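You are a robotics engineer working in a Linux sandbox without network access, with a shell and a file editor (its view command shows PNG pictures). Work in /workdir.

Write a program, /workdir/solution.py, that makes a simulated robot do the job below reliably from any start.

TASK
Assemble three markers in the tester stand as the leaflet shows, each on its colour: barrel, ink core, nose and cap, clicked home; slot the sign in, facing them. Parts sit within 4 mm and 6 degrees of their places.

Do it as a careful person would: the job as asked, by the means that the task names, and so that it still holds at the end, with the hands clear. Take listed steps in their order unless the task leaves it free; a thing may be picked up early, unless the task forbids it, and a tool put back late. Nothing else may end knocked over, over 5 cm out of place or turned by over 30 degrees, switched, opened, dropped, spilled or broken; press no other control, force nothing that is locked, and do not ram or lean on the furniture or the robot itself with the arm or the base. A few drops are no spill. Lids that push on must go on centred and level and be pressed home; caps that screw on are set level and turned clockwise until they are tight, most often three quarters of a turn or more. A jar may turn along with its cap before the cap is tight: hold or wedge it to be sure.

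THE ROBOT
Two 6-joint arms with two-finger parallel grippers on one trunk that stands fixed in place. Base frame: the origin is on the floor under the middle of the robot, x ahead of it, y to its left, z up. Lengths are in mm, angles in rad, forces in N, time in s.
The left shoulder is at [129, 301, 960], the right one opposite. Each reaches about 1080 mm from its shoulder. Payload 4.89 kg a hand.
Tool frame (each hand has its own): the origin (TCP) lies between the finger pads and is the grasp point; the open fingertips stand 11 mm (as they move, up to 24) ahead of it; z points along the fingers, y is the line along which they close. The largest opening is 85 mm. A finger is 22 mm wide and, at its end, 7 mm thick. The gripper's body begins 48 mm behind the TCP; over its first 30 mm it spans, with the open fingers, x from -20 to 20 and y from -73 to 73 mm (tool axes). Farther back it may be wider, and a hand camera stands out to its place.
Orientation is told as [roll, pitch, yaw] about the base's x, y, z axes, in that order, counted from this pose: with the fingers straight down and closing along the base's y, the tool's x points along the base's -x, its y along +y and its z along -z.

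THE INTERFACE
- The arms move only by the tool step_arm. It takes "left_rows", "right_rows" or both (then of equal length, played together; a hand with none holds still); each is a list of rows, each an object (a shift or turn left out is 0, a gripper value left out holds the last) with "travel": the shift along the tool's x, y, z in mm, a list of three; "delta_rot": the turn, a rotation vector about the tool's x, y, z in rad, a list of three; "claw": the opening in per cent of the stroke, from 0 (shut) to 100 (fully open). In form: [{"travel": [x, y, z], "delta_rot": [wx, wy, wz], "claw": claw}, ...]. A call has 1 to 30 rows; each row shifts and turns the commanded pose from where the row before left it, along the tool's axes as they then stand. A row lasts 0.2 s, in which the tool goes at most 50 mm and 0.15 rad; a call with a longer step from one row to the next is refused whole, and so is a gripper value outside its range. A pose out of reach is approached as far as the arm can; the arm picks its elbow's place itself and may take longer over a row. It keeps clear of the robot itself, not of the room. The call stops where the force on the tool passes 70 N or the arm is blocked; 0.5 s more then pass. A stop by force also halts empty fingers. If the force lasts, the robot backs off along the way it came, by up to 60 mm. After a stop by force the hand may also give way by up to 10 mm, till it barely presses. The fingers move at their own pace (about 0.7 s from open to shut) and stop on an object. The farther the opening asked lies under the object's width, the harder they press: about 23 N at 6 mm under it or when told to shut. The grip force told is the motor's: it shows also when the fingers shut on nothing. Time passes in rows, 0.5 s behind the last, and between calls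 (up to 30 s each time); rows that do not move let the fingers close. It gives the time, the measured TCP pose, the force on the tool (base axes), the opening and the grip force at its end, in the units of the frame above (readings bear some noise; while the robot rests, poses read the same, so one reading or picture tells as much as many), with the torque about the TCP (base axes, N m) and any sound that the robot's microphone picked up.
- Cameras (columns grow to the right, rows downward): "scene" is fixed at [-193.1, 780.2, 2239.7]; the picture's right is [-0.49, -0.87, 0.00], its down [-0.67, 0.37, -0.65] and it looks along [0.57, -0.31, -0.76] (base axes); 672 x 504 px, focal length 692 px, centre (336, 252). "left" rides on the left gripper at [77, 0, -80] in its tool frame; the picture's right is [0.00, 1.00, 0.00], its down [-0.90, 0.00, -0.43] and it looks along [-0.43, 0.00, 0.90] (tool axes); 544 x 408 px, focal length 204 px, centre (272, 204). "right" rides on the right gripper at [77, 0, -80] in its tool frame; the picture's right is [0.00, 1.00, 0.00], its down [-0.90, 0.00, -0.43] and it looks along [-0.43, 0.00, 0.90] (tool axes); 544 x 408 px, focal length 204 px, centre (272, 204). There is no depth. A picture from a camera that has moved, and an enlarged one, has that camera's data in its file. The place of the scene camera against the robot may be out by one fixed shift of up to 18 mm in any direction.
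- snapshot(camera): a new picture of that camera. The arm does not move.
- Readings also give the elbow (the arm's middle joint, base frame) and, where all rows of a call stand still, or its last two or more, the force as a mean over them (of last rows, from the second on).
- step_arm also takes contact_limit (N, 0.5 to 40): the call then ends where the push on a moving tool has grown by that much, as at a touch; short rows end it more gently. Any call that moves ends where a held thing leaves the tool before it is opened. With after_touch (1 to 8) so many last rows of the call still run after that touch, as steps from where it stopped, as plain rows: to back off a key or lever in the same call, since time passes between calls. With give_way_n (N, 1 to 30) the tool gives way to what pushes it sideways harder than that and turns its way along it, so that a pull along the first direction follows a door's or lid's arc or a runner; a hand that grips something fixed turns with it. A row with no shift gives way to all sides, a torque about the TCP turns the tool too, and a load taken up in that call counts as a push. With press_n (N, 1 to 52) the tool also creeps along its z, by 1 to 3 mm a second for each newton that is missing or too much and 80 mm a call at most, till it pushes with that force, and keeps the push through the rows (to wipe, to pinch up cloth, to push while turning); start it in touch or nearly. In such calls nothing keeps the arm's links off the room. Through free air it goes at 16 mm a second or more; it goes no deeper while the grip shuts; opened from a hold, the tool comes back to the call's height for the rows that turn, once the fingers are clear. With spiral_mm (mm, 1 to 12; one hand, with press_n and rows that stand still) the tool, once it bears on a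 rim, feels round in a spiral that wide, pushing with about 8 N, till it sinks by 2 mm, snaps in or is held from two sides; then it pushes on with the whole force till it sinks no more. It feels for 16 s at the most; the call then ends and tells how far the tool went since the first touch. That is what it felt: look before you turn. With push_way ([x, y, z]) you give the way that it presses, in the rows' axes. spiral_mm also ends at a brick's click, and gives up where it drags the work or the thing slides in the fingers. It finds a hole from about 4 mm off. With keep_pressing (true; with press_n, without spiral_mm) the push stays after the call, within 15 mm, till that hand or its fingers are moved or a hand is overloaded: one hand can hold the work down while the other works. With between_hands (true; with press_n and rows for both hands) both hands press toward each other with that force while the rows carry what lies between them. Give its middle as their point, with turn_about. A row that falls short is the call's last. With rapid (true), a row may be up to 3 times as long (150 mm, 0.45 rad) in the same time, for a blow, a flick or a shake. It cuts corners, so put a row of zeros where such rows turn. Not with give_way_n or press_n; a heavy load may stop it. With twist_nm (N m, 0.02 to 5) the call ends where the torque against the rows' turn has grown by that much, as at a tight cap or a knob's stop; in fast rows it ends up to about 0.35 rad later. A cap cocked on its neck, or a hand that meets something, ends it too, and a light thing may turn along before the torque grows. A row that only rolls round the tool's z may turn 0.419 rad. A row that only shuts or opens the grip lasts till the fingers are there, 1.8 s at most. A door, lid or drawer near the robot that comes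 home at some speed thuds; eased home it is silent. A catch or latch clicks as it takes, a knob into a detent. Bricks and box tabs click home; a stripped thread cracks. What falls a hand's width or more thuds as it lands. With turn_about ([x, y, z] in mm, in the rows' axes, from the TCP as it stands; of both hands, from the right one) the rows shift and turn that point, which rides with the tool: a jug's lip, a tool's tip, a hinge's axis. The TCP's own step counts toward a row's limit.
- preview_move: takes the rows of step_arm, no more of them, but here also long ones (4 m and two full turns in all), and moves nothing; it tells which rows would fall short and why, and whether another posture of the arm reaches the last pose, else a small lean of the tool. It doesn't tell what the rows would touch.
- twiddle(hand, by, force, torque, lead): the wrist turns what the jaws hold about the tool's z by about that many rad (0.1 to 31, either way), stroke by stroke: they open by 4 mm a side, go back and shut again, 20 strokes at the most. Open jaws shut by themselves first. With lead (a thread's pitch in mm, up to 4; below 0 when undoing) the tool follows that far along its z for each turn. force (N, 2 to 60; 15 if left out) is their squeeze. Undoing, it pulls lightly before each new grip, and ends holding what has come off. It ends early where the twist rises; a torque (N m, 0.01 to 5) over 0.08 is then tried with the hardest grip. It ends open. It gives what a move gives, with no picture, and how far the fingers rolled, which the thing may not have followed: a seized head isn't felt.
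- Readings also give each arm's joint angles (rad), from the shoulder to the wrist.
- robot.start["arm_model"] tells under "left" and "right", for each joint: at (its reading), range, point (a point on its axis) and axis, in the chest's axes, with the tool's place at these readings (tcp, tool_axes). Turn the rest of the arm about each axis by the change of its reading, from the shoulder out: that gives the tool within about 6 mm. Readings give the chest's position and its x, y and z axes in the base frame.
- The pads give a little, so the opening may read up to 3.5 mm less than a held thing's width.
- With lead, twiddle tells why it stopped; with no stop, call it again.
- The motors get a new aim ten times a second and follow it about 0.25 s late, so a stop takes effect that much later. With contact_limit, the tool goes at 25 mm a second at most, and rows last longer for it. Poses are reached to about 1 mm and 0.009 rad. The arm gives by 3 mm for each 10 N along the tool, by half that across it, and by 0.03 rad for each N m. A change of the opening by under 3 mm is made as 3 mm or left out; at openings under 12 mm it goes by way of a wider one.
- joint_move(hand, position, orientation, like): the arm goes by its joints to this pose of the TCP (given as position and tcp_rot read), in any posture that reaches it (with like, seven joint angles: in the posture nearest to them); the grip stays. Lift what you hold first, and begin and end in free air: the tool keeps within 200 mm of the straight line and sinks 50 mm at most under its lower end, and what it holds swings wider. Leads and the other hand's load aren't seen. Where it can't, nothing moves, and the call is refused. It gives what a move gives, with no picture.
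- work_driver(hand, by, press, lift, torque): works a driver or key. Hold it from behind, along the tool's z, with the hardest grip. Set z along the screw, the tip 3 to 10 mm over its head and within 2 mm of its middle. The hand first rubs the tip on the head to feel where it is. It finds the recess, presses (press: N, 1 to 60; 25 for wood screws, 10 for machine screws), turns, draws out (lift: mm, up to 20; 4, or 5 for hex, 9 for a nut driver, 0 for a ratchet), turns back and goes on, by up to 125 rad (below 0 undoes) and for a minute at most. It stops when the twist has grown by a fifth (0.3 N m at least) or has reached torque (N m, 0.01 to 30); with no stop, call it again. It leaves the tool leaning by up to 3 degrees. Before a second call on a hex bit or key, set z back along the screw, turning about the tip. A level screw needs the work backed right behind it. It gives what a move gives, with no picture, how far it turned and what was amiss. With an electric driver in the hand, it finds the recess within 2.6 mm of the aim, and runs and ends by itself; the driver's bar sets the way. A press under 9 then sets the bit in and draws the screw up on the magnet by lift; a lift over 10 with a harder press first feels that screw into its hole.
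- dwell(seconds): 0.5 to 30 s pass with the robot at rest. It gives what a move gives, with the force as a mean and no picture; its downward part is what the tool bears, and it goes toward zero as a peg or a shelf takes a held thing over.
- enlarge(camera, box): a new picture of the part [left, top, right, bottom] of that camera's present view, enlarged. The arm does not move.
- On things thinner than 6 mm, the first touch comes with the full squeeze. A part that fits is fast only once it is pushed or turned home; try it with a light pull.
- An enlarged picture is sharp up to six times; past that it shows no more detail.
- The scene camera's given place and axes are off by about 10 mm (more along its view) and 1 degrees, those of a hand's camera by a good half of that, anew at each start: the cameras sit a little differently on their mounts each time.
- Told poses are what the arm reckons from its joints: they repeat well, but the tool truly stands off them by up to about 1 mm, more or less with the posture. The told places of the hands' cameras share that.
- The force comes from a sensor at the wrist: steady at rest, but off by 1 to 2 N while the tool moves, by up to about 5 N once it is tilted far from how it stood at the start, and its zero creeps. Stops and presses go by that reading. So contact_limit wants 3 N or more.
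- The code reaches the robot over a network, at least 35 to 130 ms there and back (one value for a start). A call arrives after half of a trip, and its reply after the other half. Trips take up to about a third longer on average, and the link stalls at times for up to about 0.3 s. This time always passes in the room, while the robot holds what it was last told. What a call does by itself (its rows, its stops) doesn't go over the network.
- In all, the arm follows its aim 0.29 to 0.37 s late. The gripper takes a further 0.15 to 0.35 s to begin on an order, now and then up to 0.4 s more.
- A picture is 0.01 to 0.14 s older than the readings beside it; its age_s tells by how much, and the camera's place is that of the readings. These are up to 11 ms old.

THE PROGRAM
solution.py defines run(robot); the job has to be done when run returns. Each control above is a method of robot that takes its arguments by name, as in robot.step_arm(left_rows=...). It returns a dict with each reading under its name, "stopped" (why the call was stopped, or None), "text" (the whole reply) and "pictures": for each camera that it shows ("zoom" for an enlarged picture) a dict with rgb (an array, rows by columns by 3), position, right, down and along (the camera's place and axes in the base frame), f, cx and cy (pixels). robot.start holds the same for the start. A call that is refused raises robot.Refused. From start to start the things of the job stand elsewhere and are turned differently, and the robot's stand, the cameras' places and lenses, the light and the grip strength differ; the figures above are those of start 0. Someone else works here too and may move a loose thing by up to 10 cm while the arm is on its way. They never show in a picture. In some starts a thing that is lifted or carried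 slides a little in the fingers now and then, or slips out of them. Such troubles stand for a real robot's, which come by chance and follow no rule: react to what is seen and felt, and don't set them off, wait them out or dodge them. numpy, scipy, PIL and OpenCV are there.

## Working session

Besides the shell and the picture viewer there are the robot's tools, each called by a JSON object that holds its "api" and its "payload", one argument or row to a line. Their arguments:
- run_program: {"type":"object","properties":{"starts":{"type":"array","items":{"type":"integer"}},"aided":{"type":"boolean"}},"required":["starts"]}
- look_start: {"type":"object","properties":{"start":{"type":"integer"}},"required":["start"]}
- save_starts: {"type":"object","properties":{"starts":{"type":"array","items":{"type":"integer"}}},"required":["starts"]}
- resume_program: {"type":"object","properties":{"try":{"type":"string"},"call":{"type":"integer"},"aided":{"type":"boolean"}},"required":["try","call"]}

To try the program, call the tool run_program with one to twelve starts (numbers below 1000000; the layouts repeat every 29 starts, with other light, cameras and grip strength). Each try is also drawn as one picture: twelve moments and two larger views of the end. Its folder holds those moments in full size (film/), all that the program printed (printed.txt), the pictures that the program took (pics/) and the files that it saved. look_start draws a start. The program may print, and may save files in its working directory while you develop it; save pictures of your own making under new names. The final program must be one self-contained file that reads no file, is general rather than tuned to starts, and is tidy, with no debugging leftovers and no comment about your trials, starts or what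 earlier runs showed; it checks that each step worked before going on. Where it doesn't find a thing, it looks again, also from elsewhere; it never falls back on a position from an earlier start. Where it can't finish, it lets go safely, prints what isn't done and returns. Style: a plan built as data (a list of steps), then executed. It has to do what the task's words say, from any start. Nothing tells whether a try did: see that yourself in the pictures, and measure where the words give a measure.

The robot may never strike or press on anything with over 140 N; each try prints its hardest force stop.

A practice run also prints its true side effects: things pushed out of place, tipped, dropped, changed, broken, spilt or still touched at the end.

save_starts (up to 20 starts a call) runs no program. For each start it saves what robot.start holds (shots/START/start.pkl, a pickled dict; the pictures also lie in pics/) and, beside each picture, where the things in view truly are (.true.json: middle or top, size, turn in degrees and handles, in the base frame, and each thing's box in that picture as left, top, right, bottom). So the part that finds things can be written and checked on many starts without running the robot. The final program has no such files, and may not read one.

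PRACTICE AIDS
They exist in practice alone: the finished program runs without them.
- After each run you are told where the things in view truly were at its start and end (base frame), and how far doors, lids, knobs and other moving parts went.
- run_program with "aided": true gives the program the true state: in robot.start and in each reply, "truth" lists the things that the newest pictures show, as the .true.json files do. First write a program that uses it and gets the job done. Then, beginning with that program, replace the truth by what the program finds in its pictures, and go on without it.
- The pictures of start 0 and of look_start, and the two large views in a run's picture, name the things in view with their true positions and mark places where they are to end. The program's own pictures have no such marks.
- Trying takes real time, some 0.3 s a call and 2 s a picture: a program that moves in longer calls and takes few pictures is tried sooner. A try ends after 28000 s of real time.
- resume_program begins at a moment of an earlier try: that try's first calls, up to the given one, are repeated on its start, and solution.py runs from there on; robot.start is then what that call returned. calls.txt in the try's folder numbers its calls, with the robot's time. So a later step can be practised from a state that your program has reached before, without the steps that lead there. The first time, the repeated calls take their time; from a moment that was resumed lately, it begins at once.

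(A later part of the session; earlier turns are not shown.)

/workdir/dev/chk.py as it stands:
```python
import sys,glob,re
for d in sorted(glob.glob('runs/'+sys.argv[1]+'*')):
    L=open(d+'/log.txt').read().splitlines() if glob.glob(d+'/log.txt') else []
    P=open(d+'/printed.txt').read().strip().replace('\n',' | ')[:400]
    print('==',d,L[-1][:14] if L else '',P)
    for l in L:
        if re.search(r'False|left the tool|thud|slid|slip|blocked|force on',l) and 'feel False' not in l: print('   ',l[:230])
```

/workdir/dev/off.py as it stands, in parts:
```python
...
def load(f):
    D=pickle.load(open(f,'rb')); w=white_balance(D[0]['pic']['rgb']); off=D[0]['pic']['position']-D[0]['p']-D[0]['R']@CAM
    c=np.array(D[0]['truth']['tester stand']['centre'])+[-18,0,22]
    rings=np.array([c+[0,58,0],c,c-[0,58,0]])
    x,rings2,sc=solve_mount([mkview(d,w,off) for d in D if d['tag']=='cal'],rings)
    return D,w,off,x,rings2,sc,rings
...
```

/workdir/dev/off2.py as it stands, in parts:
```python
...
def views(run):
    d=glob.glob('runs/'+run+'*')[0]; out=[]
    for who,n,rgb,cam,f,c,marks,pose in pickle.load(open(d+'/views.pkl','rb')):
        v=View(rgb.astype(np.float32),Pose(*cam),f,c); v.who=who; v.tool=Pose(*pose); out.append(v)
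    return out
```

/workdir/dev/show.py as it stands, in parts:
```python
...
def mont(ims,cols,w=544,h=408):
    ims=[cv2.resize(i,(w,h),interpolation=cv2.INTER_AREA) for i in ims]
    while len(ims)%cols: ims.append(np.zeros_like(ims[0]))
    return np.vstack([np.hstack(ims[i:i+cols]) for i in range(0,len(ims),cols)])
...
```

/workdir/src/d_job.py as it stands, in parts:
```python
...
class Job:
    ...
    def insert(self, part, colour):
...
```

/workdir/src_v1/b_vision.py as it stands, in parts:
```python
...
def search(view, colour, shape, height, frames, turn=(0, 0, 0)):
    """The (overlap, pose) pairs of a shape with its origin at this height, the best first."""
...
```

```bash
cd /workdir && python dev/chk.py 015 | cut -c1-200; grep -B7 -A9 "left the tool" runs/015_start13/log.txt | grep -v "look\|refine" | cut -c1-170; echo; grep -B8 -A12 "left the tool" runs/015_start23/log.txt | cut -c1-170
```

```text
== runs/015_start11  598.2 #396    All steps done.
== runs/015_start13  441.5 #281    green barrel: it slipped out of the fingers | green ink core: it slipped out of the fingers | red nose: it slipped out of the fingers | Could not fit the red nose: i
     101.6 #65    TEXT ['stopped in row 6 (left hand): the held thing left the tool; the commanded pose is now the measured one']
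     103.2 #67    is_seated green barrel False
     108.0 #70    take green barrel False
     257.3 #168    TEXT ['heard: thud', 'stopped in row 7 (left hand): the held thing left the tool; the commanded pose is now the measured one']
     259.1 #170    is_seated green ink core False
     263.9 #173    take green ink core False
     387.4 #248    TEXT ['heard: thud', 'stopped in row 5 (left hand): the held thing left the tool; the commanded pose is now the measured one']
     388.9 #250    is_seated red nose False
     393.2 #253    take red nose False
     394.8 #255    take red nose False
     412.7 #267    take red nose False
== runs/015_start16  636.9 #394    All steps done.
== runs/015_start17  625.0 #402    All steps done.
== runs/015_start18  646.7 #398    All steps done.
== runs/015_start19  577.4 #375    All steps done.
     556.3 #360    lower_sign False foot -1.1
== runs/015_start20  619.2 #379    All steps done.
== runs/015_start21  604.6 #392    All steps done.
== runs/015_start22  579.9 #381    All steps done.
== runs/015_start23  416.9 #270    blue nose: it slipped out of the fingers | Could not fit the blue nose: it slipped out of the fingers. | Not done: fit the blue nose; fit the red cap; fit the green 
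     389.4 #250    TEXT ['stopped in row 5 (left hand): the held thing left the tool; the commanded pose is now the measured one']
     392.3 #253    is_seated blue nose False
     396.1 #256    take blue nose False
     416.9 #269    TEXT ['stopped in row 1 (left hand): the held thing left the tool; the commanded pose is now the measured one']
  91.6 #60    settle err [0.46 0.29 0.4 ] deg [-0.16 -0.13 -0.07] stretch 514
  93.3 #61    grip 0 w 20.7 f 26.8
  93.3 #61    take green barrel True
  93.3 #62       TRUTH green marker barrel [670.0, 500.0, 826.0] 0 -90.0
  94.9 #63       TRUTH green marker barrel [768.0, 430.0, 827.0] 0 -90.0
  97.3 #64       TRUTH green marker barrel [767.0, 300.0, 826.0] 0 -90.0
  99.9 #65       TRUTH green marker barrel [767.0, 301.0, 792.0] 0 -132.0
 101.6 #65    TEXT ['stopped in row 6 (left hand): the held thing left the tool; the commanded pose is now the measured one']
 103.2 #67    is_seated green barrel False
 103.2 #67    spot_part green barrel view 8 [[670.0, 500.0, 754.0]]
 108.0 #70    take green barrel False
--
 246.8 #163    settle err [-0.46  0.04 -0.24] deg [-0.08 -0.03 -0.12] stretch 679
 248.4 #164    grip 0 w 12.6 f 26.5
 248.4 #164    take green ink core True
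 248.4 #165       TRUTH green ink core [820.0, 580.0, 831.0] 0 -90.0
 250.0 #166       TRUTH green ink core [767.0, 430.0, 833.0] 0 -90.0
 252.8 #167       TRUTH green ink core [767.0, 299.0, 830.0] 0 -90.0
 255.4 #168       TRUTH green ink core [766.0, 300.0, 796.0] 0 -104.0
 257.3 #168    TEXT ['heard: thud', 'stopped in row 7 (left hand): the held thing left the tool; the commanded pose is now the measured one']
 259.1 #170    is_seated green ink core False
 259.1 #170    spot_part green ink core view 37 [[821.0, 580.0, 753.0]]
 263.9 #173    take green ink core False
--
 376.2 #243    grip 0 w 21.1 f 26.6
 376.2 #243    take red nose True
 376.2 #244       TRUTH red marker nose [820.0, 99.0, 806.0] 0 -90.0
 377.9 #245       TRUTH red marker nose [768.0, 170.0, 806.0] 0 -90.0
 380.1 #246       TRUTH red marker nose [768.0, 358.0, 807.0] 0 -90.0
 383.3 #247       TRUTH red marker nose [767.0, 357.0, 928.0] 0 -90.0
 385.9 #248       TRUTH red marker nose [804.0, 357.0, 773.0] 32 -106.0
 387.4 #248    TEXT ['heard: thud', 'stopped in row 5 (left hand): the held thing left the tool; the commanded pose is now the measured one']
 388.9 #250    is_seated red nose False
 388.9 #250    spot_part red nose view 61 [[820.0, 100.0, 761.0], [820.0, 100.0, 761.0]]
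 393.2 #253    take red nose False

 379.2 #244    feel True err [-0.32  0.17  0.41] F [ 0.  -0.1  0.2] w 41.2
 380.6 #245    settle err [ 0.38 -0.33 -0.29] deg [0.11 0.17 0.31] stretch 626
 382.1 #246    grip 0 w 21.2 f 42.6
 382.1 #246    take blue nose True
 382.1 #247       TRUTH blue marker nose [720.0, 100.0, 806.0] 0 -90.0
 383.6 #248       TRUTH blue marker nose [817.0, 170.0, 807.0] 1 -90.0
 386.0 #249       TRUTH blue marker nose [817.0, 242.0, 807.0] 0 -90.0
 387.9 #250       TRUTH blue marker nose [838.0, 243.0, 758.0] 103 -93.0
 389.4 #250    TEXT ['stopped in row 5 (left hand): the held thing left the tool; the commanded pose is now the measured one']
 392.3 #253    look 60 is_seated
 392.3 #253     refine is_seated blue d [-0.22  0.47  0.  ] deg [ 0. -0. -0.] share 1.00 at [893.92 242.9  793.36]
 392.3 #253     refine is_seated blue d [0. 0. 0.] deg [0. 0. 0.] share 0.00 at [893.92 242.9  793.36]
 392.3 #253    is_seated blue nose False
 392.3 #253    spot_part blue nose view 47 [[719.0, 100.0, 761.0]]
 396.1 #256    look 61 take
 396.1 #256     refine take blue d [0. 0. 0.] deg [0. 0. 0.] share 0.00 at [719.46 100.36 760.76]
 396.1 #256    take blue nose False
 396.1 #256    spot_part blue nose view 46 []
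 399.6 #258    look 62 overview
 399.6 #258    spot_part blue nose view 62 []
 403.2 #260    look 63 overview
--
 405.9 #262    spot_part blue nose view 64 [[818.0, 246.0, 761.0]]
 408.0 #264    look 65 take
 408.0 #264     refine take blue d [ 4.17 -1.92  0.01] deg [0. 0. 0.] share 0.62 at [821.86 244.09 760.78]
 410.1 #266    look 66 take
 410.1 #266     refine take blue d [-1.21 -0.05 -0.02] deg [ 0.01 -0.01 -0.  ] share 0.61 at [820.65 244.04 760.76]
 413.3 #267    feel True err [ 0.46 -0.23  0.44] F [0.6 0.  0. ] w 40.4
 414.6 #268    settle err [-0.04  0.27  0.54] deg [-0.11  0.12  0.02] stretch 673
 414.6 #269       TRUTH blue marker nose [839.0, 245.0, 760.0] 90 -88.0
 416.9 #269    TEXT ['stopped in row 1 (left hand): the held thing left the tool; the commanded pose is now the measured one']
 416.9 #270       TRUTH blue marker nose [844.0, 262.0, 758.0] 103 65.0
```

```bash
cd /workdir && python - <<'EOF'
import glob,re
import numpy as np
for d in sorted(glob.glob('runs/01[45]*')):
    out=[]
    for l in open(d+'/log.txt'):
        m=re.search(r'(#\d+) +refine (measure_hold|hover_sign) (\w+) d \[(.*?)\] deg \[(.*?)\] share (\S+)',l)
        if m:
            dd=np.array(m[4].split(),float); a=np.array(m[5].split(),float)
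            if np.abs(dd).max()>1.8 or np.abs(a).max()>0.8 or float(m[6])<0.6: out.append('%s %s %s d%s a%s s%s'%(m[1],m[2][-4:],m[3],dd.round(1).tolist(),a.round(1).tolist(),m[6]))
    print(d[5:],len(out),'; '.join(out[:5]))
EOF
```

```text
014_start11 0 
014_start12 24 #264 hold red d[-8.7, -0.1, 9.7] a[0.0, 7.8, -0.0] s0.71; #264 hold red d[-5.3, -0.1, 8.3] a[0.0, -3.6, 0.0] s0.71; #264 hold red d[-1.6, -0.1, 7.5] a[0.0, -15.0, 0.0] s0.70; #264 hold red d[2.1, -0.1, 7.5] a[0.0, -26.4, 0.0] s0.70; #264 hold red d[-5.8, -0.1, 19.2] a[0.0, 7.8, -0.0] s0.72
014_start13 0 
014_start14 0 
014_start15 0 
014_start16 0 
015_start11 0 
015_start13 2 #89 hold green d[1.3, -0.0, -3.2] a[0.1, -0.1, 0.0] s0.84; #193 hold green d[-0.7, 0.3, -3.6] a[0.1, -0.1, -0.0] s0.84
015_start16 0 
015_start17 0 
015_start18 0 
015_start19 0 
015_start20 0 
015_start21 0 
015_start22 8 #320 hold green d[-7.8, -0.2, 4.9] a[0.0, 12.9, -0.0] s0.76; #320 hold green d[-3.4, -0.2, 3.5] a[0.0, 1.7, -0.0] s0.77; #320 hold green d[2.0, -0.0, 1.6] a[0.0, -7.5, 0.0] s0.70; #320 hold green d[8.0, 0.1, 1.2] a[0.0, -16.8, 0.0] s0.68; #320 hold green d[-4.8, -0.2, 13.9] a[0.0, 13.5, -0.0] s0.76
015_start23 0 
```

```bash
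cd /workdir && grep -h "refine take" runs/01[45]*/log.txt | sed 's/.*share \([0-9.]*\).*/\1/' | sort | uniq -c | awk '{printf "%s:%s ",$2,$1}'; echo; grep -h "#320.*look" runs/015_start22/log.txt; grep -h "#264.*look" runs/014_start12/log.txt; cat > dev/vm.py <<'EOF'
import pickle,sys,numpy as np,cv2,glob
sys.path.insert(0,'dev'); from show import mont
cols,w=int(sys.argv[1]),int(sys.argv[2]); ims=[]
for a in sys.argv[3:]:
    r,ix,*m=a.split(':'); V=pickle.load(open(glob.glob('runs/'+r+'*')[0]+'/views.pkl','rb')); N=len(V)
    for i in eval('['+ix+']'):
        who,n,rgb,cam,f,c,marks,pose=V[i]; im=np.clip(rgb*1.3,0,255).astype('uint8')
        for k,(mm,px) in enumerate(eval('marks'+(m[0].replace(';',':') if m else ''))):
            for u,v in px: im[int(round(v)),int(round(u))]=[(255,255,0),(255,0,255),(0,255,255)][k%3]
        cv2.putText(im,'%d %s #%d'%(i%N,who,n),(3,18),0,0.6,(255,255,0),1); ims.append(im)
cv2.imwrite('v/a.png',mont(ims,cols,w,w*3//4)[...,::-1])
EOF
a=$(grep -h "#320.*look" runs/015_start22/log.txt | awk '{print $4}'); b=$(grep -h "#264.*look" runs/014_start12/log.txt | awk '{print $4}'); c=$(grep -h "#267.*look" runs/015_start13/log.txt | awk '{print $4}')
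python dev/vm.py 3 500 "015_start22:$a:[;1]" "014_start12:$b:[;1]" "015_start13:$c" "015_start23:64,66,60"
```

```text
0.00:8 0.03:1 0.04:1 0.05:1 0.08:3 0.18:1 0.22:1 0.58:1 0.61:1 0.62:1 0.63:1 0.71:1 0.74:2 0.75:2 0.76:4 0.77:6 0.78:4 0.79:7 0.80:4 0.81:7 0.82:5 0.83:2 0.84:3 0.85:3 0.86:6 0.87:6 0.88:8 0.89:12 0.90:9 0.91:7 0.92:11 0.93:19 0.94:30 0.95:30 0.96:21 0.97:31 0.98:30 0.99:35 1.00:35 
 484.4 #320    look 72 measure_hold
 391.8 #264    look 66 measure_hold
```

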